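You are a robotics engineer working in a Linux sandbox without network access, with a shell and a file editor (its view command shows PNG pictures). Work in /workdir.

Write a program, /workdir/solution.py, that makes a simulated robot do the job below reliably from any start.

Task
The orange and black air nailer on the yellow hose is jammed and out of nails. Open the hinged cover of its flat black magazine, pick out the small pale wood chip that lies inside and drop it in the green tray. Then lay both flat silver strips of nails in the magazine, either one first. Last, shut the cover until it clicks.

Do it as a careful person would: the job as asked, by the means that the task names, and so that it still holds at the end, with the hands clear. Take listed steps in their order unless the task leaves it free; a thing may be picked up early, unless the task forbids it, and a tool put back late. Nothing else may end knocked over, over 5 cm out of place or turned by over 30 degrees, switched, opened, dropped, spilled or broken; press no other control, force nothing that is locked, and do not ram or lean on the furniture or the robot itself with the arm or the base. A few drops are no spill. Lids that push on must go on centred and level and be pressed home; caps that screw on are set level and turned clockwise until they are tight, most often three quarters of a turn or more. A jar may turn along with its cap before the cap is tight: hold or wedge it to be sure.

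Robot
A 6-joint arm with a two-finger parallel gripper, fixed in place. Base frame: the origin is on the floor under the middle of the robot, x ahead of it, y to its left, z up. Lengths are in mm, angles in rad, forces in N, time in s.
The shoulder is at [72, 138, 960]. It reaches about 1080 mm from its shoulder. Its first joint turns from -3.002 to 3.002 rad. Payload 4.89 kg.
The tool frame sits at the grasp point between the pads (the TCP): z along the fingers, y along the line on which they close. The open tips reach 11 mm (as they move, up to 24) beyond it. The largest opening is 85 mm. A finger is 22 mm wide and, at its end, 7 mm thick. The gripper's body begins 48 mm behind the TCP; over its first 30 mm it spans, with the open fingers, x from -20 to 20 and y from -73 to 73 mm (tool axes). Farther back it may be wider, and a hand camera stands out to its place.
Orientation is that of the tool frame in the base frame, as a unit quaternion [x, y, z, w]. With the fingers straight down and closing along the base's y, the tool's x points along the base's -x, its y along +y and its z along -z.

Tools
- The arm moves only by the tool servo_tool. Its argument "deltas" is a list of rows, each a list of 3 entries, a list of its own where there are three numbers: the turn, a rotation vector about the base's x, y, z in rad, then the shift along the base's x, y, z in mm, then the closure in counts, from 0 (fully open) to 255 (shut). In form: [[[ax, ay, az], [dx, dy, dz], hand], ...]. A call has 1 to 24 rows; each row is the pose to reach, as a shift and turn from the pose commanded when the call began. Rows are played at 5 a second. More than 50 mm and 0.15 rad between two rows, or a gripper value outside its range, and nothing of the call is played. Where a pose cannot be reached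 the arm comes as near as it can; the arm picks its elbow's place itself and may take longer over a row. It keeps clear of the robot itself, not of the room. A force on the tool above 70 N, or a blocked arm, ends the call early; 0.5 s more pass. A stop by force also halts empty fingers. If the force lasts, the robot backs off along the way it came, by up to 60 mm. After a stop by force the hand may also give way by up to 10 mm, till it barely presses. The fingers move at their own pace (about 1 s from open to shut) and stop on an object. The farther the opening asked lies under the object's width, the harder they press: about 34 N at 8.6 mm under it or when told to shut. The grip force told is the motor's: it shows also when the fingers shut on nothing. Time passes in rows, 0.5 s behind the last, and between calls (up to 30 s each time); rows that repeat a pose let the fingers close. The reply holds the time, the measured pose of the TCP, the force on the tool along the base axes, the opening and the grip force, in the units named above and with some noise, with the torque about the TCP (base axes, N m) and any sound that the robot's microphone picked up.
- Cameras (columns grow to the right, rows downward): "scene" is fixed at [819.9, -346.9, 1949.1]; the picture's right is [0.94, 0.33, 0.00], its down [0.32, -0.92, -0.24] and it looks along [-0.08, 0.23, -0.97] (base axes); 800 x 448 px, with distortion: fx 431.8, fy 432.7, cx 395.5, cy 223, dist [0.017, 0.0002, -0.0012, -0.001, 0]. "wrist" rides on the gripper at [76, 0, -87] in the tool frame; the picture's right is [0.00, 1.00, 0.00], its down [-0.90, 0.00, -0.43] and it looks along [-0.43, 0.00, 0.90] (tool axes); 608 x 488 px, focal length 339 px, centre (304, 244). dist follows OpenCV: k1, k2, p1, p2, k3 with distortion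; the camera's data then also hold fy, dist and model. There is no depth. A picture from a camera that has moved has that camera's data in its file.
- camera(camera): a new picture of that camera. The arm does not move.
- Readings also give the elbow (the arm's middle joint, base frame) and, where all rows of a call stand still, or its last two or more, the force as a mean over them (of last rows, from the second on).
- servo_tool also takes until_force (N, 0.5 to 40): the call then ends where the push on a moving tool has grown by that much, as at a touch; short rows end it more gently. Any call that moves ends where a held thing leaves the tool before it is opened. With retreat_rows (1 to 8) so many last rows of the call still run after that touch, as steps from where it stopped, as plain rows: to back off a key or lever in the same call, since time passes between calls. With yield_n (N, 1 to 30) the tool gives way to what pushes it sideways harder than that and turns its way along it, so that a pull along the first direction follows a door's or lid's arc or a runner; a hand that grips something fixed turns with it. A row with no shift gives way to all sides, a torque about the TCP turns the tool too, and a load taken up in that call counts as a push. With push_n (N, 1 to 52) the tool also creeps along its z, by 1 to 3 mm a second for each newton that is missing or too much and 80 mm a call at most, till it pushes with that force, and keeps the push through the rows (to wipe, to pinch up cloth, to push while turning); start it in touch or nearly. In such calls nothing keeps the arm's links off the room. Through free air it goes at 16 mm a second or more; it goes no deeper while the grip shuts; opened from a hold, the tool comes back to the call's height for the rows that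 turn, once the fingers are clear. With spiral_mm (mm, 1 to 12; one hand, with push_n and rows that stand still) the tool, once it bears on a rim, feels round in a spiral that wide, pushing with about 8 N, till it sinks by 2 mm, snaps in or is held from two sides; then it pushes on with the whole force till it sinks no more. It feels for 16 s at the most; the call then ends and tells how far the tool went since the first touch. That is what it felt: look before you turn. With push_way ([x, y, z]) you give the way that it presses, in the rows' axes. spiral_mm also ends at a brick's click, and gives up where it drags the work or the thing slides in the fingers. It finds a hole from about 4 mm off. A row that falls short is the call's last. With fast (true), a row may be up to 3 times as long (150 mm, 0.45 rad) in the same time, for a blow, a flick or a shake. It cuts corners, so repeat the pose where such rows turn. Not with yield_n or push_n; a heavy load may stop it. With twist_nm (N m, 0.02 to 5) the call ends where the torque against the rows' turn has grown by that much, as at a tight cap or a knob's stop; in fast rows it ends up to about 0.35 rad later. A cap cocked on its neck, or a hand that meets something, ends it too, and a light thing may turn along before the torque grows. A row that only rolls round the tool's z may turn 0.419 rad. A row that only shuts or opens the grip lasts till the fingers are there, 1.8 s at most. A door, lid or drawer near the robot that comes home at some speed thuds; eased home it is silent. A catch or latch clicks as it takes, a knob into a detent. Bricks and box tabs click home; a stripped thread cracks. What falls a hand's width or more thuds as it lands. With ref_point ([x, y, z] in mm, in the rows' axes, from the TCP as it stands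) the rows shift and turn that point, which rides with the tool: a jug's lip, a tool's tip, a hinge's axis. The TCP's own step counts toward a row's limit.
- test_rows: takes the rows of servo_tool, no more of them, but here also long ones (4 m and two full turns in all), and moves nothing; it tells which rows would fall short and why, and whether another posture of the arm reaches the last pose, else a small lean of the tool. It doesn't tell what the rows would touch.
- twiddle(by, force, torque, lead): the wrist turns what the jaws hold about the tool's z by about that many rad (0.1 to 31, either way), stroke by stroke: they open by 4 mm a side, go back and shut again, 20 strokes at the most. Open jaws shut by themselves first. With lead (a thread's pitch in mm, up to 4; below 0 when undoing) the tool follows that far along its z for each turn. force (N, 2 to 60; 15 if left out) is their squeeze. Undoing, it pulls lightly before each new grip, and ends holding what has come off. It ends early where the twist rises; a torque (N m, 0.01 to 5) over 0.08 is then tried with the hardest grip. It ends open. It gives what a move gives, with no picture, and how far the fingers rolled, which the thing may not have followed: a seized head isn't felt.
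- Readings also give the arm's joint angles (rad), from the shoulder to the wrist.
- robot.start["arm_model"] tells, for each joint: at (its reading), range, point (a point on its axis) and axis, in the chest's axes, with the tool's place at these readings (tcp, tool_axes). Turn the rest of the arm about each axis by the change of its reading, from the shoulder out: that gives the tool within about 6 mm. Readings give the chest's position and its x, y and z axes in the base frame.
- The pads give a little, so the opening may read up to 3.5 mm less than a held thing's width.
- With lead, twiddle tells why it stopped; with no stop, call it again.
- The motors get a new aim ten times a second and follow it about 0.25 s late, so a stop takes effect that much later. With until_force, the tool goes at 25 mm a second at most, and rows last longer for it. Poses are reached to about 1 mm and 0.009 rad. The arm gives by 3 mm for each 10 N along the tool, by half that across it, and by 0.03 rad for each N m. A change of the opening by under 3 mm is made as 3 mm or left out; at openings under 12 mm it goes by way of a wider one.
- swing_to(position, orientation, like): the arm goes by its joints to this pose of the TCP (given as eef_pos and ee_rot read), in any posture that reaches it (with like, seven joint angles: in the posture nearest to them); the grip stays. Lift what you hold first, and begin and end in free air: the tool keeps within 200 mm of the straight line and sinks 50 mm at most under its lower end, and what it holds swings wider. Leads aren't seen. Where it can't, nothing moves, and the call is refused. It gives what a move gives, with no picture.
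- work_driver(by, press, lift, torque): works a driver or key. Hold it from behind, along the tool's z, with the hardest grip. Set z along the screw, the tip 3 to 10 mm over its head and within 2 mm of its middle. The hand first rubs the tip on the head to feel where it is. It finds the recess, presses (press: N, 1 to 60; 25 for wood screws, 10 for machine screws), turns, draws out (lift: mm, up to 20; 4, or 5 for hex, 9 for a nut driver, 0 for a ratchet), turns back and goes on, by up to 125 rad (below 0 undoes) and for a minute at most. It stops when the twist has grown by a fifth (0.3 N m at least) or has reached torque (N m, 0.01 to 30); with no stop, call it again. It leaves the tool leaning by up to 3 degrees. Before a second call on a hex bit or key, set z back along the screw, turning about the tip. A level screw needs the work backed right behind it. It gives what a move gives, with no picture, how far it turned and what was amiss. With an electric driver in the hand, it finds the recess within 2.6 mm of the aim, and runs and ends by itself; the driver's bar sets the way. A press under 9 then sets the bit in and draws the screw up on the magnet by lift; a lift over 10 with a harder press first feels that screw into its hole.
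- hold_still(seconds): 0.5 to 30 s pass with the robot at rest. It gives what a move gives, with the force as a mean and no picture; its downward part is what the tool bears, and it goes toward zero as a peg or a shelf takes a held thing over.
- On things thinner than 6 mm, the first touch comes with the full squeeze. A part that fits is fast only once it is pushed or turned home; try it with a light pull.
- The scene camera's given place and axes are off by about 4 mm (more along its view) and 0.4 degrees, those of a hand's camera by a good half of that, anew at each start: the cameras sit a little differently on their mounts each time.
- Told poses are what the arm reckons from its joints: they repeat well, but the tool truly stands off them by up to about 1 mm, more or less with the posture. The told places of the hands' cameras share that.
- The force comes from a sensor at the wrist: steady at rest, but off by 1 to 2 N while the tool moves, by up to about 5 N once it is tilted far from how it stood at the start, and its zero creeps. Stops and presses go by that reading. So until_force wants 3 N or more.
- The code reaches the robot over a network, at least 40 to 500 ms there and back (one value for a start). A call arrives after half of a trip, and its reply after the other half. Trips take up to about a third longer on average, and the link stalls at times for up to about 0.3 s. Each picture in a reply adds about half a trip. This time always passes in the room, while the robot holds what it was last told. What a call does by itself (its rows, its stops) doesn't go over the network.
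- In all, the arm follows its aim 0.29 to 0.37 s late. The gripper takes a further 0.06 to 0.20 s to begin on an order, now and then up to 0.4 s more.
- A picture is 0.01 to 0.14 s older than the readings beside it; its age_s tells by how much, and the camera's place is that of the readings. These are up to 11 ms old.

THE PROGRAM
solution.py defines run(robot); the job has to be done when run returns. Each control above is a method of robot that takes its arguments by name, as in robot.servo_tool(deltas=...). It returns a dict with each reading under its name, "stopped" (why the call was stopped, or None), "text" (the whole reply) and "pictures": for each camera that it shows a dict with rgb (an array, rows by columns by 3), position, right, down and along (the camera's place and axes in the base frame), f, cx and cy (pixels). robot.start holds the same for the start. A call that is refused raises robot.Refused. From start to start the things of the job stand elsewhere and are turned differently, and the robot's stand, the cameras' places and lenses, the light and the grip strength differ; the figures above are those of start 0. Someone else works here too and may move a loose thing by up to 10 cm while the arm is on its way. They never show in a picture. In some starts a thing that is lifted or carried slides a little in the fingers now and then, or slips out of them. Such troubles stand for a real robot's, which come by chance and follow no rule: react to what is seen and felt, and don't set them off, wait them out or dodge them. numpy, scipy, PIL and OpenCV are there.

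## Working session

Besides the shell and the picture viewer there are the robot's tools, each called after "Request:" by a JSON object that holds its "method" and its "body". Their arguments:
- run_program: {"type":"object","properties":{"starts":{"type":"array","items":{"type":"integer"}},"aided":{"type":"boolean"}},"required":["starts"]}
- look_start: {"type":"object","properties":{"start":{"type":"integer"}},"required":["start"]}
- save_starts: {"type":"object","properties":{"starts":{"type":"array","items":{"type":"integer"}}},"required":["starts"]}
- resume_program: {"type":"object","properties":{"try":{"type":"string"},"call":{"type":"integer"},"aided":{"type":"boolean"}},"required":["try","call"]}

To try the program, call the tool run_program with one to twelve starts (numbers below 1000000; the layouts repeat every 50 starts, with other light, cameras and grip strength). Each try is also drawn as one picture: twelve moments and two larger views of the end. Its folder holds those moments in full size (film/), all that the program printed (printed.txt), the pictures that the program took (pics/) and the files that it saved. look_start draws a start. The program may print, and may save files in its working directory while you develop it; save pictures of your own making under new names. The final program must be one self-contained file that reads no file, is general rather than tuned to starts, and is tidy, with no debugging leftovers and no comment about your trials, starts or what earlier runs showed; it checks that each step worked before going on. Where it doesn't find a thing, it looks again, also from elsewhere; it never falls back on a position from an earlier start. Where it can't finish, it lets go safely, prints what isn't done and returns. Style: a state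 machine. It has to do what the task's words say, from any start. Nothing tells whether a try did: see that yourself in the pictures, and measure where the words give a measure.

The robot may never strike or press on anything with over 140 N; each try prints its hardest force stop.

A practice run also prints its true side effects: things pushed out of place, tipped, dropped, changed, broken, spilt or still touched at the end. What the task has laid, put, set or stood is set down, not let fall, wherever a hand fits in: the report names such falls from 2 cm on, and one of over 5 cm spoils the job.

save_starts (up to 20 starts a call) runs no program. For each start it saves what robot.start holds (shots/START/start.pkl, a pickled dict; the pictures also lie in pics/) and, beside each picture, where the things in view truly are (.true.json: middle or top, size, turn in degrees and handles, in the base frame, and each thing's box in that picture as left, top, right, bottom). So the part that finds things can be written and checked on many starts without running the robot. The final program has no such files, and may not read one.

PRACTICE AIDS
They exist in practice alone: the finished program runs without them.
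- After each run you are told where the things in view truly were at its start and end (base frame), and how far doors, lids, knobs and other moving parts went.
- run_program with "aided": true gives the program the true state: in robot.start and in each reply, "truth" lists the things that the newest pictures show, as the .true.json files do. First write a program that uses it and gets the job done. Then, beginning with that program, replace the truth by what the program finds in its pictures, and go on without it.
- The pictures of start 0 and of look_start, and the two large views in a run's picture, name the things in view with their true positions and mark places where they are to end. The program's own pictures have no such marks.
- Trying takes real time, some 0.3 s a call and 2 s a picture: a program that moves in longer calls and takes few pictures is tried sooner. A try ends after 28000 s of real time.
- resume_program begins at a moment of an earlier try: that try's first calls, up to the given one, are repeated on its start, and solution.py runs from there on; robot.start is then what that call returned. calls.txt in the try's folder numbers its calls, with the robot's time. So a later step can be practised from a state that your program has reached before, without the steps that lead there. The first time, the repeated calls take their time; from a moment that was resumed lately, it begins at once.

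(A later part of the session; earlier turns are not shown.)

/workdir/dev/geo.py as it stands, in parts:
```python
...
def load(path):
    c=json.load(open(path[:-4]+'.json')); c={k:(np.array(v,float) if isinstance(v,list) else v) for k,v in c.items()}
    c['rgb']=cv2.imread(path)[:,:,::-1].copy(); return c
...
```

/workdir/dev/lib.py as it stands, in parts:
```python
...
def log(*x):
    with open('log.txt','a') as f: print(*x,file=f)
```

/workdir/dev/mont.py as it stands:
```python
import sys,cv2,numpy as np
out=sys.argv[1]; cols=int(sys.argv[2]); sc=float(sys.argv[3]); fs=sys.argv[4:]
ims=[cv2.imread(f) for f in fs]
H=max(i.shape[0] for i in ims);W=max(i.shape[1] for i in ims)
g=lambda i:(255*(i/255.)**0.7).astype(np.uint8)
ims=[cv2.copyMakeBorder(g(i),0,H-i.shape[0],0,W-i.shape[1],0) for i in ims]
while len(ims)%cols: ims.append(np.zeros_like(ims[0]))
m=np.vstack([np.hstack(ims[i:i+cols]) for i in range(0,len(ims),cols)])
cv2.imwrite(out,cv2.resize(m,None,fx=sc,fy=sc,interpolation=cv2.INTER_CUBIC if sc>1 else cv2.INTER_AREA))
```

```bash
cd /workdir; cut -c1-175 runs/013_start12/log.txt | grep -v "T cover" | head -70
```

```text
 t 129.8 p [-217.5  -98.   100.4] err [-0.5  0.   0.4] [-0.1 -0.   0.2] F [0.1, -0.1, 0.4] M [0.02, 0.02, 0.0] w 60.1 g 0.0 []
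   S [-217.  -98.  -19.] 31.0 0 [880.0, 882.0]
 t 132.4 p [-216.   -98.     7.1] err [1. 0. 0.] [ 0.1  0.1 -0.3] F [-0.1, 0.1, 0.2] M [-0.02, -0.01, 0.01] w 60.1 g 0.1 []
touch t 134.4 p [-216.3  -98.1    0.7] err [0. 0. 0.] [0. 0. 0.] F [-0.2, 0.3, 1.2] M [-0.05, -0.05, 0.01] w 60.1 g 0.4 ['stopped in row 6: the force on the tool changed by as
 t 135.7 p [-216.2  -98.2    0.5] err [ 0.1 -0.1  2.8] [ 0.  -0.1  0. ] F [-1.1, 0.6, 6.9] M [0.01, 0.0, 0.02] w 60.1 g 1.0 []
 t 139.0 p [-215.7  -97.5    0.4] err [0.6 0.6 2.7] [ 0.1 -0.1  0.1] F [-0.4, 1.1, 7.3] M [-0.03, 0.05, -0.07] w 60.1 g 1.1 []
   S [-216.  -99.  -19.] 88.0 0 [880.0, 882.0]
 t 140.2 p [-222.5  -97.8    0.2] err [1.5 0.2 2.5] [-0.  -0.3  0.3] F [2.1, -0.1, 6.8] M [0.02, -0.03, 0.0] w 60.3 g 2.4 []
   S [-222.  -99.  -19.] 89.0 0 [880.0, 882.0]
 t 141.7 p [-224.   -97.6   12.8] err [0.  0.4 0.1] [ 0.1 -0.1  0.3] F [-0.1, 0.4, 0.0] M [-0.05, 0.0, 0.0] w 60.1 g 0.1 []
   S [-223.  -99.  -19.] 89.0 0 [880.0, 882.0]
 t 145.6 p [-224.   -97.9   67.8] err [0.  0.1 0.1] [-0.1 -0.  -0.3] F [0.0, 0.2, -0.2] M [-0.02, 0.02, 0.01] w 42.1 g 0.0 []
   S [-223.  -99.  -19.] 89.0 0 [880.0, 882.0]
 t 147.7 p [-186.8  -99.8   22.3] err [ 0.2 -0.2 -0.1] [ 0.3 -0.   0.1] F [0.0, 0.3, 0.2] M [-0.05, 0.0, 0.02] w 42.1 g 0.1 []
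 t 150.0 p [-187.1  -99.7    2.4] err [0. 0. 0.] [0. 0. 0.] F [0.1, -0.2, 1.4] M [0.02, -0.05, 0.0] w 42.1 g 0.0 ['stopped in row 5: the force on the tool changed by as much a
grip t 157.1 p [-186.7  -99.6    5.3] err [0.4 0.1 2.9] [-0.  -0.1  0. ] F [-0.54, 1.15, 6.49] M [0.07, -0.01, -0.01] w 26.8 g 0.5 []
 t 159.0 p [-176.9 -100.2   16.8] err [ 0.2 -0.5 -0.6] [0. 0. 0.] F [-0.4, -0.1, 0.3] M [0.01, -0.04, -0.01] w 26.8 g 0.0 []
   S [-223.  -99.  -19.] 89.0 0 [880.0, 882.0]
 t 162.9 p [-36.3  80.6  60.6] err [-0.3  0.6  0.6] [-0.1  0.2  0. ] F [-0.4, 0.1, -0.1] M [0.0, -0.07, 0.0] w 26.8 g 0.1 []
   S [-223.  -99.  -19.] 89.0 0 [880.0, 882.0]
 t 165.3 p [-35.7  38.   58.5] err [ 0.3 -0.1  0.2] [0.5 0.  0.1] F [0.6, 1.1, 0.2] M [-0.16, 0.15, -0.03] w 26.8 g 0.2 []
 t 167.2 p [-36.3   5.7  52. ] err [-0.3  0.1 -0.3] [-0.3  0.   0. ] F [0.9, 1.1, 0.1] M [-0.17, 0.17, -0.06] w 26.8 g 0.0 []
   S [-223.  -99.  -19.] 89.0 0 [880.0, 882.0]
touch t 170.7 p [-36.5   5.2  31.3] err [0. 0. 0.] [0. 0. 0.] F [0.5, -0.7, 0.0] M [-0.11, 0.14, -0.04] w 26.8 g 0.0 ['stopped in row 10: the force on the tool changed by as m
    T magazine {'top': [820.0, -97.0, 900.0], 'yaw': 90.0}
   S [-223.  -99.  -19.] 89.0 0 [880.0, 882.0]
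 t 172.7 p [-36.3   5.4  32.4] err [0.2 0.2 0.1] [0. 0. 0.] F [0.6, 0.5, 0.2] M [-0.08, 0.13, -0.03] w 26.8 g 0.1 []
grip t 174.8 p [-36.6   3.9  33.3] err [-0.1 -1.3  1. ] [-0.1 -0.1  0. ] F [0.53, -1.74, 1.14] M [-0.12, 0.11, -0.04] w 35.6 g 0.0 []
    T magazine {'top': [820.0, -96.0, 900.0], 'yaw': 90.0}
   S [-223.  -99.  -19.] 89.0 0 [880.0, 882.0]
 t 177.3 p [-36.1   8.6  47.6] err [0.4 0.4 0.3] [0. 0. 0.] F [0.8, 0.8, -0.3] M [-0.13, 0.16, -0.05] w 35.9 g 0.1 []
   S [-223.  -99.  -19.] 89.0 0 [880.0, 882.0]
 t 178.8 p [-36.3  28.3  97.5] err [0.2 0.1 0.2] [0. 0. 0.] F [0.8, 0.5, 0.3] M [-0.08, 0.14, -0.06] w 35.9 g 0.0 []
    T strip {'centre': [597.0, -196.0, 881.0], 'yaw': 89.0, 'tilt': 0, 'foot_top_z': [880.0, 882.0]}
    T strip {'centre': [682.0, -387.0, 881.0], 'yaw': 87.0, 'tilt': 0, 'foot_top_z': [880.0, 882.0]}
    T magazine {'top': [820.0, -95.0, 900.0], 'yaw': 90.0}
 t 181.0 p [-20.1  10.3 140.7] err [-0.1  0.3  0.7] [-0.3  0.   0. ] F [0.2, 0.1, 0.0] M [0.01, 0.03, 0.0] w 35.9 g 0.0 []
 t 185.4 p [-137.5 -290.1   99. ] err [ 0.5 -0.1 -1. ] [ 0.2  0.5 -0.3] F [-0.4, 0.5, -0.2] M [-0.06, -0.04, 0.01] w 60.1 g 0.1 []
   S [-138. -290.  -19.] 87.0 0 [880.0, 882.0]
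 t 188.0 p [-138.5 -290.     6.9] err [-0.5  0.  -0.2] [ 0.2 -0.   0.2] F [-0.1, -0.4, 0.5] M [0.06, -0.02, 0.01] w 60.1 g 0.1 []
touch t 190.2 p [-138.5 -290.     0.8] err [0. 0. 0.] [0. 0. 0.] F [0.2, -0.1, 0.9] M [0.0, 0.03, 0.0] w 60.1 g 0.2 ['stopped in row 6: the force on the tool changed by as muc
 t 191.5 p [-138.4 -290.     0.6] err [0.1 0.  2.8] [-0.2  0.  -0. ] F [-0.6, 0.6, 6.3] M [0.04, 0.03, 0.01] w 60.1 g 0.6 []
 t 194.4 p [-137.4 -289.8    0.5] err [1.1 0.2 2.7] [ -0.2  -0.3 -14.2] F [-0.5, -0.7, 5.6] M [0.01, 0.03, -0.07] w 60.1 g 1.4 ['out of reach, approached as far as the arm can
   S [-136. -291.  -19.] 128.0 0 [880.0, 882.0]
 t 197.5 p [-137.3 -289.5    0.5] err [1.2 0.5 2.7] [ -0.1  -0.1 -13.6] F [-0.5, 0.2, 6.4] M [0.01, 0.02, 0.1] w 60.3 g 1.2 []
   S [-137. -290.  -19.] 74.0 0 [880.0, 882.0]
 t 200.8 p [-221.8 -289.8    0.2] err [2.2 0.2 2.4] [ -0.2  -0.4 -13.9] F [2.0, 0.3, 6.0] M [0.05, -0.04, 0.0] w 60.3 g 1.8 []
   S [-221. -291.  -19.] 74.0 0 [880.0, 882.0]
 t 202.3 p [-223.2 -288.8   12.4] err [ 0.8  1.2 -0.4] [ -0.2  -0.1 -13.9] F [-0.3, 0.4, 0.3] M [-0.05, -0.03, 0.0] w 60.1 g 0.1 []
   S [-222. -290.  -19.] 74.0 0 [880.0, 882.0]
 t 205.8 p [-224.4 -290.3   68.2] err [-0.4 -0.3  0.4] [ 0.1 -0.1 -0.3] F [0.1, 0.2, 0.0] M [0.0, 0.03, 0.0] w 42.1 g 0.0 []
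   S [-222. -290.  -19.] 74.0 0 [880.0, 882.0]
 t 208.1 p [-186.8 -299.8   22. ] err [ 0.6  0.1 -0.4] [0.1 0.1 0.3] F [-0.4, -0.1, 0.2] M [0.01, -0.05, 0.01] w 42.1 g 0.0 []
 t 210.3 p [-186.9 -300.7    2.3] err [0. 0. 0.] [0. 0. 0.] F [0.1, 0.4, 0.9] M [-0.05, 0.01, 0.0] w 42.1 g 0.0 ['stopped in row 5: the force on the tool changed by as much as
grip t 217.4 p [-187.5 -300.2    5.1] err [-0.6  0.5  2.8] [-0.1  0.  -0. ] F [0.79, 0.12, 4.75] M [0.03, 0.0, 0.0] w 26.8 g 0.6 []
 t 219.3 p [-177.6 -299.7   17.5] err [-0.7  1.   0.2] [0.  0.1 0.1] F [-0.4, -0.3, 0.0] M [0.05, -0.05, 0.0] w 26.8 g 0.0 []
   S [-221. -290.  -19.] 74.0 0 [880.0, 882.0]
 t 224.7 p [-35.4  79.6  59.7] err [ 0.6 -0.4 -0.3] [ 0.1  0.1 -0.1] F [-0.1, -0.1, 0.2] M [0.0, -0.01, 0.01] w 26.8 g 0.0 []
   S [-223.  -99.  -19.] 89.0 0 [880.0, 882.0]
 t 227.1 p [-36.5  36.6  59.3] err [-0.5  0.1  0.5] [ 0.3  0.1 -0. ] F [0.9, 0.9, 0.2] M [-0.13, 0.18, -0.04] w 26.8 g 0.0 []
 t 229.0 p [-36.3   5.6  52.5] err [-0.3  0.1 -0.3] [-0.4 -0.2  0. ] F [0.0, 0.8, 0.4] M [-0.11, 0.06, -0.01] w 26.8 g 0.1 []
   S [-223.  -99.  -19.] 89.0 0 [880.0, 882.0]
touch t 232.7 p [-36.2   5.3  28.7] err [0. 0. 0.] [0. 0. 0.] F [0.7, 0.7, 1.2] M [-0.13, 0.11, -0.02] w 26.8 g 0.1 ['stopped in row 10: the force on the tool changed by as mu
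    T magazine {'top': [820.0, -95.0, 900.0], 'yaw': 90.0}
   S [-223.  -99.  -19.] 89.0 0 [880.0, 882.0]
 t 234.6 p [-36.3   5.5  29.8] err [-0.1  0.2  0.1] [-0.1 -0.1  0. ] F [0.1, 0.9, 0.5] M [-0.1, 0.05, 0.0] w 26.8 g 0.0 []
grip t 236.7 p [-36.3   5.8  29.8] err [-0.1  0.5  0.1] [-0.6 -0.1 -0.1] F [0.64, 2.14, 0.2] M [-0.42, 0.05, -0.01] w 35.1 g 0.1 []
    T magazine {'top': [820.0, -95.0, 900.0], 'yaw': 90.0}
   S [-223.  -99.  -19.] 89.0 0 [880.0, 882.0]
 t 239.2 p [-36.    8.8  44.4] err [ 0.2  0.5 -0.3] [-0.1 -0.1 -0.1] F [0.4, 0.8, -0.5] M [-0.13, 0.08, -0.02] w 35.9 g 0.1 []
```

```bash
cd /workdir; cat > dev/col.py <<'EOF'
import json,pickle,numpy as np,cv2
np.set_printoptions(precision=2,suppress=True,linewidth=200)
def proj(c,P):
    d=np.asarray(P,float)-c['position'];z=d@np.array(c['along'])
    return c['cx']+c['f']*(d@np.array(c['right']))/z,c['cy']+c['f']*(d@np.array(c['down']))/z
res={}
for s in range(30):
    d=pickle.load(open(f'shots/{s}/start.pkl','rb'))
    t=json.load(open(f'shots/{s}/pics/000_scene.true.json'))['things']
    M=[np.array(x['top']) for x in t if x['name']=='nailer magazine'][0]
    pts={'bench':M+[-60,100,-20],'cover':M+[20,-10,20],'cyl':M+[-99,-45,40]}
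    for x in t:
        if x['name']=='brad strip': pts['strip']=np.array(x['centre'])
        if x['name']=='sorting tray': pts['tray']=np.array(x['centre'])-[0,0,12]
    pts['block']=M+[-140,198,18]
    for cam in('scene','wrist'):
        c=d['pictures'][cam]; im=c['rgb'].astype(float)
        for k,P in pts.items():
            u,v=map(int,np.round(proj(c,P)))
            if 3<u<im.shape[1]-3 and 3<v<(im.shape[0]-3 if cam=='scene' else 280):
                res.setdefault((cam,k),[]).append(np.median(im[v-2:v+3,u-2:u+3].reshape(-1,3),0))
        if cam=='wrist': res.setdefault((cam,'link'),[]).append(np.median(im[440:460,90:120].reshape(-1,3),0))
for k,v in sorted(res.items()):
    v=np.array(v)+4; f=np.c_[v.mean(1),np.log(v[:,0]/v[:,1]),np.log(v[:,1]/v[:,2])]
    print(k,len(v),'L',np.percentile(f[:,0],[0,10,50,90,100]).round(),'rg',np.percentile(f[:,1],[0,10,50,90,100]),'gb',np.percentile(f[:,2],[0,10,50,90,100]))
print({k:v for k,v in d['pictures']['scene'].items() if k!='rgb'});print({k:v for k,v in d['pictures']['wrist'].items() if k!='rgb'}); print(d.keys()); print(d['arm_model'])
EOF
python dev/col.py; python dev/mont.py v/a.png 6 0.42 shots/{0..29}/pics/000_wrist.png
```

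```text
('scene', 'bench') 30 L [32. 34. 51. 59. 68.] rg [0.19 0.23 0.28 0.34 0.41] gb [0.35 0.41 0.47 0.62 0.69]
('scene', 'block') 30 L [ 14.  91. 114. 129. 150.] rg [0.   0.09 0.14 0.19 0.23] gb [0.   0.29 0.34 0.42 0.44]
('scene', 'cover') 30 L [19. 21. 30. 35. 41.] rg [-0.07 -0.03  0.04  0.09  0.13] gb [0.   0.03 0.1  0.18 0.21]
('scene', 'cyl') 30 L [ 32.  42.  69. 101. 119.] rg [0.14 0.31 0.38 0.44 0.49] gb [0.06 0.19 0.25 0.31 0.36]
('scene', 'strip') 30 L [ 57.  62.  86.  95. 116.] rg [-0.06 -0.02  0.02  0.06  0.11] gb [-0.01  0.03  0.08  0.12  0.15]
('scene', 'tray') 30 L [34. 40. 55. 65. 78.] rg [-0.34 -0.31 -0.25 -0.2  -0.13] gb [0.2  0.25 0.31 0.38 0.46]
('wrist', 'bench') 4 L [55. 58. 65. 68. 69.] rg [0.23 0.23 0.24 0.27 0.28] gb [0.37 0.38 0.43 0.47 0.48]
('wrist', 'block') 9 L [100. 101. 120. 146. 167.] rg [0.04 0.08 0.14 0.2  0.24] gb [0.25 0.26 0.36 0.42 0.44]
('wrist', 'cover') 1 L [43. 43. 43. 43. 43.] rg [-0.02 -0.02 -0.02 -0.02 -0.02] gb [0.02 0.02 0.02 0.02 0.02]
('wrist', 'cyl') 3 L [70. 73. 84. 96. 99.] rg [0.34 0.35 0.37 0.37 0.37] gb [0.19 0.2  0.23 0.23 0.23]
('wrist', 'link') 30 L [28. 37. 46. 55. 61.] rg [-0.09 -0.03  0.03  0.1   0.2 ] gb [-0.09 -0.04  0.05  0.12  0.19]
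('wrist', 'strip') 6 L [ 66.  79. 101. 116. 121.] rg [-0.04 -0.03  0.05  0.15  0.19] gb [0.01 0.02 0.08 0.17 0.17]
{'position': array([ 847.6,  235.6, 1852.8]), 'right': array([-0.97,  0.24,  0.  ]), 'down': array([ 0.22,  0.9 , -0.38]), 'along': array([-0.09, -0.36, -0.93]), 'f': 463.4, 'cx': 395.5, 'cy': 223.0, 'fy': 464.4, 'dist': array([ 0.02,  0.  , -0.  , -0.  ,  0.  ]), 'model': 'radial', 'age_s': 0.083}
{'position': array([ 472.9, -112.5, 1290.2]), 'right': array([ 0.,  1., -0.]), 'down': array([ 0.9 , -0.  ,  0.43]), 'along': array([ 0.43, -0.  , -0.9 ]), 'f': 338.6, 'cx': 304.0, 'cy': 244.0, 'age_s': 0.045}
dict_keys(['stopped', 'text', 'time_s', 'eef_pos', 'ee_rot', 'wrist_force', 'moment', 'gripper_width', 'grasp_force', 'joint angles', 'elbow', 'chest position', 'chest axes', 'pictures', 'arm_model'])
{'at': [-0.49655, -0.00873, 0.0, 1.42436, 1.41599, 1.57027, -0.49637], 'range': [[-2.96706, 2.96706], [-1.65806, 1.95477], [0.0, 0.0], [0.03491, 2.86234], [-1.15192, 4.76475], [-2.96706, 2.96706], [-3.05433, 3.05433]], 'point': [[60.0, 0.0, 0.0], [125.7, 121.3, 0.0], [125.7, 121.3, 0.0], [60.1, 7.9, 425.0], [400.6, -176.6, 485.6], [461.1, -64.9, 485.6], [549.0, -112.5, 385.6]], 'axis': [[0.0, 0.0, 1.0], [0.4764, 0.8792, 0.0], [0.0, 0.0, 0.0], [0.4764, 0.8792, 0.0], [-0.4764, -0.8792, 0.0], [-0.8792, 0.4764, -0.0003], [0.0005, 0.0002, -1.0]], 'slides': [False, False, False, False, False, False, False], 'tcp': [549.1, -112.5, 243.6], 'tool_axes': [[-1.0, 0.0002, -0.0005], [0.0002, 1.0, 0.0002], [0.0005, 0.0002, -1.0]]}
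```

View /workdir/v/a.png

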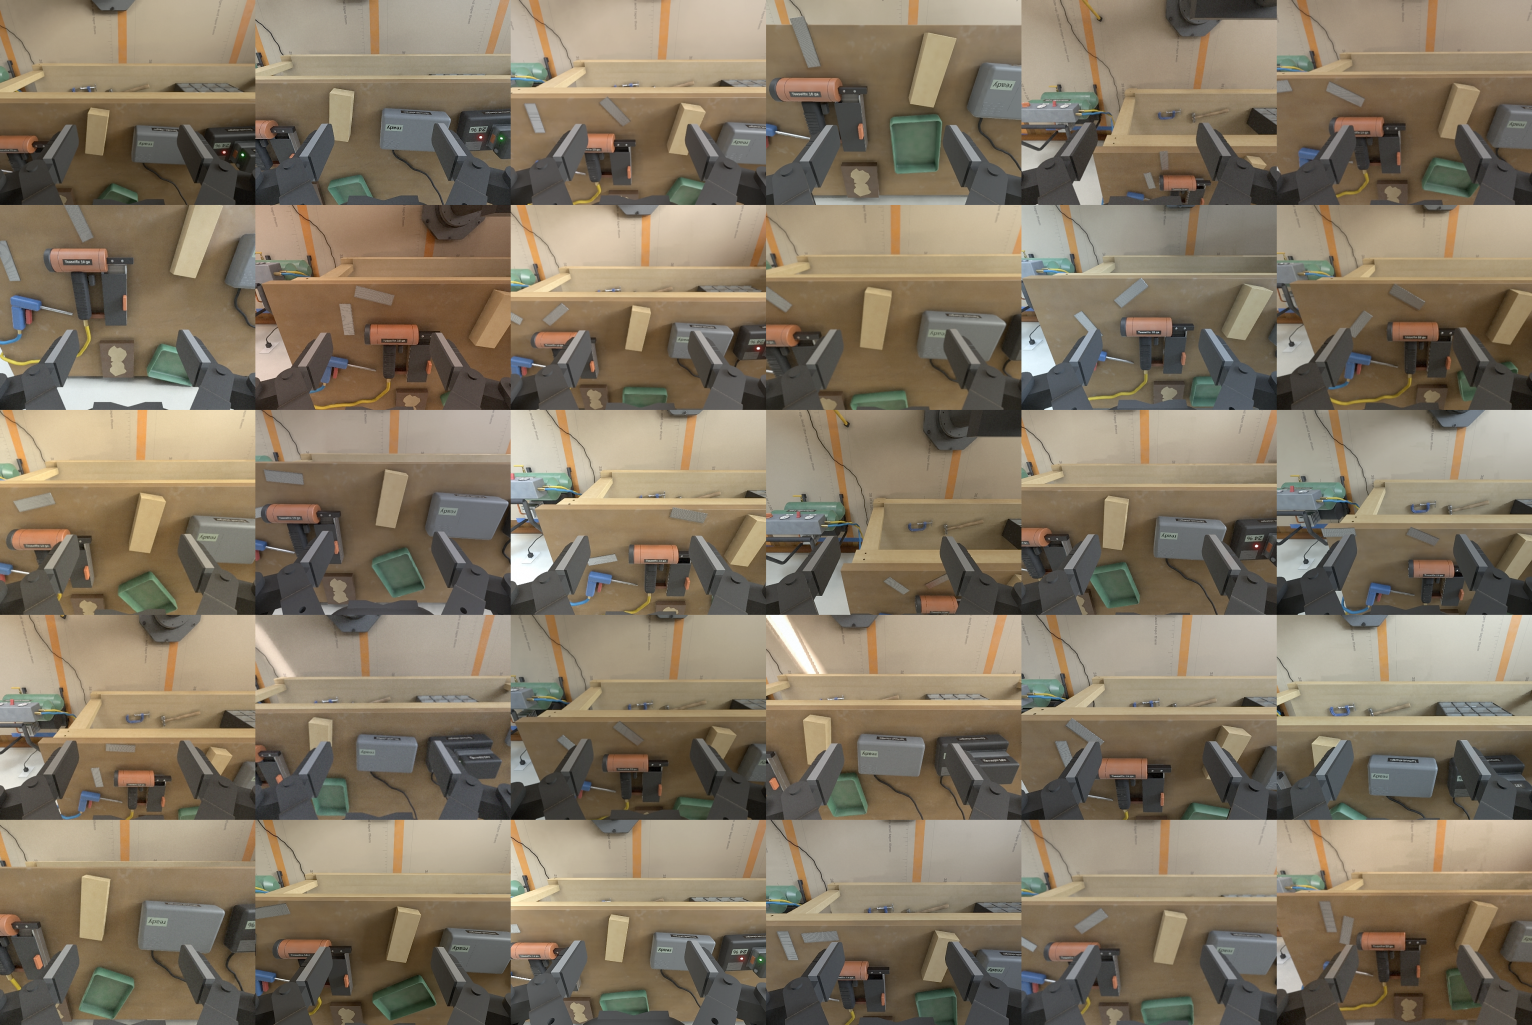

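```bash
cd /workdir; python - <<'EOF'
import pickle,glob,numpy as np,json
np.set_printoptions(precision=5,suppress=True,linewidth=200)
f=sorted(glob.glob('runs/012_start12/p*.pkl'))
l=pickle.load(open(f[1],'rb')); print(l.keys()); print({k:v for k,v in l['pictures']['wrist'].items() if k!='rgb'}); print(l['text'][:300])
for r in sorted(glob.glob('runs/*')): print(r,len(glob.glob(r+'/p*.pkl')),end='; ')
import cv2
ims=[]
for i in (0,3,4,9,30,33):
    im=pickle.load(open(f[i],'rb'))['pictures']['wrist']['rgb']; ims.append(im[250:,104:504,::-1])
cv2.imwrite('v/a.png',(255*(np.vstack([np.hstack(ims[:3]),np.hstack(ims[3:])])/255.)**.7).astype(np.uint8))
im=pickle.load(open(f[4],'rb'))['pictures']['wrist']['rgb'][20:340,120:560,::-1]
im2=pickle.load(open(f[9],'rb'))['pictures']['wrist']['rgb'][100:420,90:530,::-1]
cv2.imwrite('v/b.png',cv2.resize((255*(np.hstack([im,im2])/255.)**.7).astype(np.uint8),None,fx=1.8,fy=1.8,interpolation=cv2.INTER_CUBIC))
EOF
```

```text
dict_keys(['stopped', 'text', 'taken', 'truth', 'pictures'])
{'position': array([ 820.6,  -41.5, 1137.3]), 'right': array([ 1.    ,  0.0033, -0.002 ]), 'down': array([ 0.0038, -0.9033,  0.429 ]), 'along': array([-0.0004, -0.429 , -0.9033]), 'f': 338.6, 'cx': 304.0, 'cy': 244.0, 'age_s': 0.015}
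taken
runs/003_start0 0; runs/004_start0 0; runs/005_start0 0; runs/006_start2 6; runs/006_start3 6; runs/006_start7 6; runs/007_start2 29; runs/008_start2 7; runs/009_start2 0; runs/010_start12 0; runs/010_start3 0; runs/010_start7 0; runs/011_start7 4; runs/012_start12 41; runs/013_start12 23; 
```

View /workdir/v/b.png

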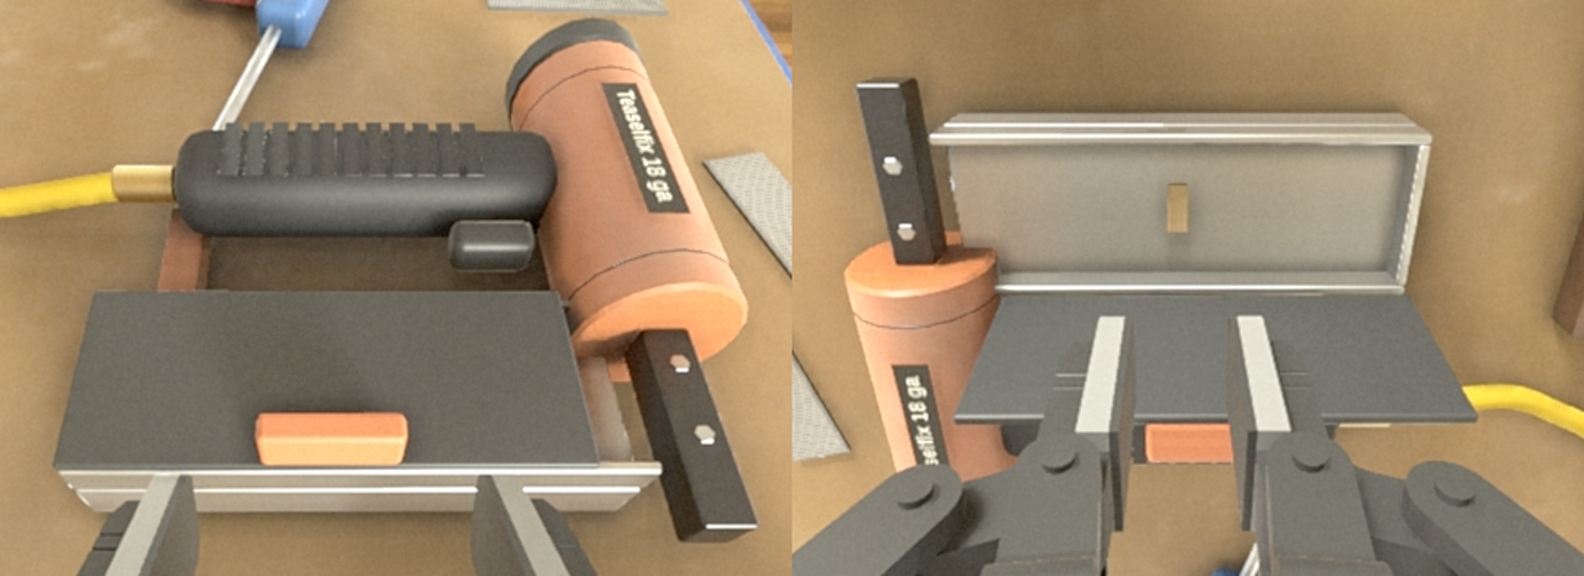

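```bash
mkdir -p /workdir/src; cd /workdir; cat > src/b_view.py <<'EOF'
# ---------------------------------------------------------------- geometry

def turn(axis, degrees):
    return Rotation.from_euler(axis, degrees, degrees=True)


def heading(degrees):
    """The level unit vector at this angle from the base's x."""
    return turn('z', degrees).apply([1.0, 0.0, 0.0])


def wrap(degrees, period=360.0):
    return (degrees + period / 2) % period - period / 2


def box(xs, ys, zs):
    return np.array(list(itertools.product(xs, ys, zs)), float)


def tip_reach(opening):
    """How far the fingertips stand beyond the TCP at this opening."""
    return float(np.interp(opening, [0, 15, 32, 40, 56, 70, 85],
                           [24.3, 24.4, 23.7, 22.7, 20.1, 16.5, 11.3]))


def finger_solids(opening):
    """Convex pieces that enclose the fingers and their links, in tool axes."""
    tip, gap = tip_reach(opening), opening / 2
    pieces = [box((-22, 22), (-45, 45), (-60, -44))]
    for side in (-1, 1):
        pad = box((-12, 12), (gap - 1, gap + 12), (tip - 40, tip + 1))
        joint = box((-16, 16), (gap - 1, gap + 30), (tip - 52, tip - 34))
        knuckle = box((-21, 21), (min(gap, 8), 66), (-60, -55))
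        pieces += [pad * [1, side, 1], np.vstack([joint, knuckle]) * [1, side, 1]]
    return pieces


# ---------------------------------------------------------------- pictures

def log_ratios(rgb):
    red, green, blue = np.moveaxis(np.log(rgb + 4.0), -1, 0)
    return red - green, green - blue


def greyness(rgb):
    """1 for black, grey and silver, 0 for anything with a hue."""
    return np.clip((0.36 - np.hypot(*log_ratios(rgb))) / 0.18, 0.0, 1.0)


def redness(rgb):
    """About 1 for orange, 0 for grey, brown and tan, below -1 for green."""
    red_green, green_blue = log_ratios(rgb)
    return (red_green - 0.55 * green_blue) / 0.25


def sample(image, pixels):
    """The image's values at these (column, row) places, interpolated."""
    grid = pixels.reshape(len(pixels), -1, 2).astype(np.float32)
    values = cv2.remap(image, grid, None, cv2.INTER_LINEAR, borderMode=cv2.BORDER_CONSTANT)
    return values.reshape(pixels.shape[:-1] + image.shape[2:])


class Grid:
    """A square raster on a level plane; rows run along y and columns along x."""

    def __init__(self, centre, half, cell, yaw=0.0):
        self.centre, self.cell, self.yaw = np.array(centre, float), cell, yaw
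        self.middle = int(round(half / cell))
        ticks = np.arange(-self.middle, self.middle + 1) * float(cell)
        self.x, self.y = np.meshgrid(ticks, ticks)
        self.points = (self.centre + self.x[..., None] * heading(yaw)
                       + self.y[..., None] * heading(yaw + 90))


class View:
    """One picture with its camera.

    `mount` corrects the told camera: a shift (mm) and a turn (degrees) in its own axes.
    """

    def __init__(self, picture, mount=None, opening=None):
        self.picture = picture
        self.mount = np.zeros(6) if mount is None else mount
        self.rgb = picture['rgb'].astype(np.float32)
        self.told_axes = np.array([picture[k] for k in ('right', 'down', 'along')], float)
        self.clear = np.zeros(self.rgb.shape[:2], np.float32)
        self.clear[3:-3, 3:-3] = 1.0
        if opening is not None:
            self.discount_fingers(opening)

    def camera(self, mount=None):
        mount = self.mount if mount is None else mount
        axes = Rotation.from_rotvec(np.radians(mount[3:])).as_matrix() @ self.told_axes
        return self.picture['position'] + mount[:3] @ self.told_axes, axes

    def from_tool(self, points):
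        """Base coordinates of points given in the axes of the tool that bears the camera."""
        return self.picture['position'] + (points - CAMERA_PLACE) @ CAMERA_AXES.T @ self.told_axes

    def project(self, points, mount=None):
        position, axes = self.camera(mount)
        local = (points - position) @ axes.T
        flat = local[..., :2] / np.maximum(local[..., 2:], 1.0)
        radial = self.picture.get('dist', [0.0])[0]
        flat = flat * (1 + radial * np.minimum((flat ** 2).sum(-1, keepdims=True), 2.0))
        focal = self.picture['f']
        return flat * [focal, self.picture.get('fy', focal)] + [self.picture['cx'], self.picture['cy']]

    def discount_fingers(self, opening):
        """Mask the fingers out, and take the white balance from their grey sides."""
        for piece in finger_solids(opening):
            outline = cv2.convexHull(self.project(self.from_tool(piece)).round().astype(np.int32))
            cv2.fillConvexPoly(self.clear, outline, 0.0)
            cv2.polylines(self.clear, [outline], True, 0.0, 7)
        tip = tip_reach(opening)
        sides = box([11], [s * (opening / 2 + d) for s in (-1, 1) for d in (2.5, 3.5, 4.5)],
                    np.linspace(tip - 30, tip - 6, 20))
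        grey = np.median(sample(self.rgb, self.project(self.from_tool(sides))), axis=0) + 1.0
        self.rgb *= (grey.mean() / grey).astype(np.float32)

    def top(self, grid):
        """The picture laid on the grid's plane: colours, and where they are valid."""
        pixels = self.project(grid.points)
        span = np.linalg.norm(self.picture['position'] - grid.centre)
        blur = max(0.6, 0.4 * grid.cell * self.picture['f'] / span)
        return sample(cv2.GaussianBlur(self.rgb, (0, 0), blur), pixels), sample(self.clear, pixels) > 0.99


def match(grid, layers, yaws):
    """Slide and turn patterns over evidence maps.

    `layers` holds pairs of a map on the grid and a pattern. A pattern is a list of
    (weight, function of x and y that tells the cells of a region); each region adds its
    mean evidence, times its weight. Returns the best score and yaw for each cell.
    """
    best = np.full(grid.x.shape, -np.inf, np.float32)
    best_yaw = np.zeros(grid.x.shape)
    for yaw in yaws:
        score = 0.0
        for evidence, half, pattern in layers:
            patch = Grid(np.zeros(3), half, grid.cell, -yaw).points
            kernel = 0.0
            for weight, region in pattern:
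                cells = region(patch[..., 0], patch[..., 1])
                kernel = kernel + weight * cells / cells.sum()
            score = score + cv2.filter2D(evidence.astype(np.float32), -1, kernel.astype(np.float32),
                                         borderType=cv2.BORDER_CONSTANT)
        best_yaw[score > best] = yaw + grid.yaw
        best = np.maximum(best, score)
    return best, best_yaw


def rectangle(x0, x1, y0, y1):
    return lambda x, y: (x >= x0) & (x <= x1) & (y >= y0) & (y <= y1)


def border(length, width, gap, depth):
    """The band round a centred rectangle."""
    def region(x, y):
        outside = np.maximum(abs(x) - length / 2, abs(y) - width / 2)
        return (outside >= gap) & (outside <= gap + depth)
    return region


def peak(score):
    return np.unravel_index(np.argmax(score), score.shape)


# ---------------------------------------------------------------- outline fitting

def hidden(eye, points, solid):
    """Which of the points lie behind or inside this convex solid, seen from the eye."""
    faces = ConvexHull(solid).equations
    slope = (points - eye) @ faces[:, :3].T
    crossing = -(faces[:, :3] @ eye + faces[:, 3]) / np.where(slope == 0, 1e-9, slope)
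    enter = np.where(slope < 0, crossing, -np.inf).max(1)
    leave = np.where(slope >= 0, crossing, np.inf).min(1)
    return (enter < leave) & (enter < 1.0)


def outline_samples(view, solids, mount):
    """Evenly spaced places on the solids' visible outlines.

    Returns, for each place, its weights over all vertices, the outward normal in the
    picture and the number of its solid.
    """
    vertices = np.vstack(solids)
    pixels = view.project(vertices, mount)
    weights, normals, owners, first = [], [], [], 0
    for number, solid in enumerate(solids):
        ring = first + ConvexHull(pixels[first:first + len(solid)]).vertices
        first += len(solid)
        for a, b in zip(ring, np.roll(ring, -1)):
            side = pixels[b] - pixels[a]
            length = np.linalg.norm(side)
            count = int(min(length / 5, 60))
            for share in (np.arange(count) + 0.5) / max(count, 1):
                row = np.zeros(len(vertices))
                row[a], row[b] = 1 - share, share
                weights.append(row)
                normals.append([side[1] / length, -side[0] / length])
                owners.append(number)
    weights = np.reshape(weights, (-1, len(vertices)))
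    normals, owners = np.reshape(normals, (-1, 2)), np.array(owners, int)
    points = weights @ vertices
    keep = sample(view.clear, view.project(points, mount)) > 0.99 if len(points) else owners > 0
    for number, solid in enumerate(solids):
        keep &= (owners == number) | ~hidden(view.camera(mount)[0], points, solid)
    return weights[keep], normals[keep], owners[keep]


def find_edges(view, pixels, normals, orange, reach):
    """Along each normal, the offset of the edge where orange (or else grey) ends; nan if none."""
    steps = np.arange(-reach - 3.0, reach + 3.1, 0.5)
    tangents = normals[:, ::-1] * [-1, 1]
    line = pixels[:, None] + steps[:, None] * normals[:, None]
    profile = np.mean([sample(view.rgb, line + shift * tangents[:, None]) for shift in (-2, -1, 0, 1, 2)], 0)
    inner, outer = profile[:, 1:-11], profile[:, 11:-1]
    grey_ends = (greyness(inner) > 0.5) & ((greyness(outer) < 0.4) | (outer.sum(-1) > 1.4 * inner.sum(-1)))
    orange_ends = (redness(inner) > 0.45) & (redness(inner) - redness(outer) > 0.4)
    change = np.linalg.norm(profile[:, 8:-4] - profile[:, 4:-8], axis=-1)
    crest = (change[:, 1:-1] >= change[:, :-2]) & (change[:, 1:-1] > change[:, 2:])
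    fits = np.where(orange[:, None], orange_ends, grey_ends) & (sample(view.clear, line)[:, 6:-6] > 0.99)
    offsets = steps[7:-7]
    strength = change[:, 1:-1] * (crest & fits[:, 1:-1]) * np.exp(-0.5 * (offsets / reach) ** 2)
    rows, best = np.arange(len(pixels)), strength.argmax(1)
    before, at, after = (change[rows, best + k] for k in range(3))
    offset = offsets[best] + 0.25 * (after - before) / np.maximum(2 * at - before - after, 1e-3)
    return np.where(strength[rows, best] > 4.0, offset, np.nan)


def fit_outlines(views, model, orange, guess, spread, mount_spread=np.zeros(6), reaches=(14, 8, 4, 3)):
    """Fit `model` (parameters -> convex solids) to the edges in the views.

    `spread` is how far each parameter may be expected to be off (0 holds it), and
    `mount_spread` the same for the camera's mount. Returns the parameters, the mount and
    the share of the outline that lies on an edge.
    """
    start = np.concatenate([guess, views[0].mount])
    spread = np.concatenate([spread, mount_spread])
    free, state, support = spread > 0, start.copy(), 0.0
    for reach in reaches:
        solids, seen, sought = model(state[:-6]), [], 0
        for view in views:
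            weights, normals, owners = outline_samples(view, solids, state[-6:])
            if len(owners):
                pixels = view.project(weights @ np.vstack(solids), state[-6:])
                offsets = find_edges(view, pixels, normals, np.array(orange)[owners], reach)
                found = np.isfinite(offsets)
                seen.append((view, weights[found], normals[found], ((pixels * normals).sum(1) + offsets)[found]))
                sought += len(owners)
        if sum(len(entry[3]) for entry in seen) < 8:
            return state[:-6], state[-6:], 0.0

        def misses(trial):
            vertices = np.vstack(model(trial[:-6]))
            return np.concatenate([(view.project(weights @ vertices, trial[-6:]) * normals).sum(1) - goal
                                   for view, weights, normals, goal in seen])

        for _ in range(4):
            miss = misses(state)
            slopes = np.array([(misses(state + 0.01 * unit) - miss) / 0.01 for unit in np.eye(len(state))[free]])
            weighted = slopes / (1 + (miss / (reach / 4)) ** 2)
            prior = spread[free] ** -2.0
            state[free] -= np.linalg.solve(weighted @ slopes.T + np.diag(prior),
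                                           weighted @ miss + prior * (state - start)[free])
        support = np.sum(abs(misses(state)) < 1.5) / sought
    return state[:-6], state[-6:], support


EOF
cat > src/a_head.py <<'EOF'
import heapq
import itertools
from collections import namedtuple

import cv2
import numpy as np
from scipy import ndimage
from scipy.spatial import ConvexHull
from scipy.spatial.transform import Rotation

CAMERA_PLACE = np.array([76.0, 0.0, -87.0])
CAMERA_AXES = np.array([[0.0, 1.0, 0.0], [-0.9026, 0.0, -0.4305], [-0.4305, 0.0, 0.9026]])


EOF
cat > dev/cal.py <<'EOF'
import glob,pickle,sys
exec(open('src/a_head.py').read()+open('src/b_view.py').read())
np.set_printoptions(precision=2,suppress=True,linewidth=220)
f=sorted(glob.glob('runs/012_start12/p*.pkl'))
L=[pickle.load(open(x,'rb')) for x in f]
W=[85,85,85,58,58,58,0,20,20,20,20]
V=[View(l['pictures']['wrist'],None,w) for l,w in zip(L,W)]
def drum(x,z,r,ys): return np.array([[x+r*np.cos(a),y,z+r*np.sin(a)] for y in ys for a in np.linspace(0,2*np.pi,24,endpoint=False)])
d0=np.array([-68,90,-32,32,16,20, -10,30,22,32,38, -107,-91,50,2,18, -88,88,31.5,-4,16, -99,10,30,-20,-152],float)
def solids(p,d):
    H=np.array([0,-32,18.]);sw=lambda v:H+turn('x',p[4]).apply(v-H)
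    S=[sw(box(d[0:2],d[2:4],d[4:6])),sw(box(d[6:8],d[8:10],(d[5]-.5,d[10]))),box(d[11:13],(-22,d[13]),d[14:16]),box(d[16:18],(-d[18],d[18]),d[19:21]),drum(d[21],d[22],d[23],d[24:26])]
    return [turn('z',p[3]).apply(s)+p[:3] for s in S]
OR=[False,True,False,False,True]
def draw(v,S,mount,sc=1):
    im=(255*(np.clip(v.rgb,0,255)/255)**.7).astype(np.uint8)[:,:,::-1].copy(); im[v.clear<.5]//=2
    im=cv2.resize(im,None,fx=sc,fy=sc,interpolation=cv2.INTER_CUBIC)
    w,n,o=outline_samples(v,S,mount); px=v.project(w@np.vstack(S),mount); off=find_edges(v,px,n,np.array(OR)[o],4)
    for p,e in zip(px,off): cv2.circle(im,tuple(((p+.5)*sc-.5).round().astype(int).tolist()),1,(0,0,255) if np.isnan(e) else (0,255,0) if abs(e)<1 else (255,0,255),-1)
    return im
if __name__=='__main__':
    g=np.array([820,-98,900,0,0.])
    p,m,s=fit_outlines(V[:5],lambda p:solids(p,d0),OR,g,[10,10,10,3,0],[3,3,3,.3,.3,.3]);print(p,m,s)
    q,m,s=fit_outlines(V[:5],lambda q:solids(g,q),OR,d0,[3]*len(d0),[3,3,3,.3,.3,.3]);print(q,m,s);print(q-d0)
    ims=[draw(v,solids(g,q),m) for v in V[1:5]]
    for i in (7,9):
        V[i].mount=m
        p,_,s=fit_outlines([V[i]],lambda p:solids(p,q),OR,g+[0,0,0,0,95],[10,10,0,3,3]);print(p,s); ims.append(draw(V[i],solids(p,q),m))
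    cv2.imwrite('v/a.png',np.vstack([np.hstack(ims[:3]),np.hstack(ims[3:])]))
    for v,l in zip(V,L): print((l['pictures']['wrist']['rgb'][100,100]/v.rgb[100,100]),end=' ')
EOF
time python dev/cal.py
```

```text
[819.05 -97.26 898.    -0.63   0.  ] [-0.63  4.28  0.67 -0.73 -0.22 -0.24] 0.4386317907444668
[ -67.78   89.45  -31.96   32.19   15.7    17.83   -9.94   29.86   23.29   32.83   33.68 -106.42  -92.24   49.15   16.9    18.21  -87.88   91.29   29.1    -6.08   13.34  -99.58    9.16   28.12  -17.89 -145.18] [-1.3  -1.15  1.33  0.56 -0.29 -0.17] 0.6847900894700619
[ 0.22 -0.55  0.04  0.19 -0.3  -2.17  0.06 -0.14  1.29  0.83 -4.32  0.58 -1.24 -0.85 14.9   0.21  0.12  3.29 -2.4  -2.08 -2.66 -0.58 -0.84 -1.88  2.11  6.82]
[819.63 -97.9  900.     0.56  95.97] 0.518005540166205
[819.72 -94.88 900.     0.38  98.88] 0.3905109489051095
[1.1  1.02 0.88] [1.04 1.03 0.93] [1.07 1.02 0.91] [1.1  1.02 0.88] [1.08 1.03 0.89] [1.08 1.02 0.9 ] [1.14 1.02 0.84] [1.08 1.03 0.89] [1.07 1.02 0.91] [1.04 1.03 0.93] [1.04 1.03 0.93] 
real	0m2.016s
user	0m1.930s
sys	0m0.317s
```

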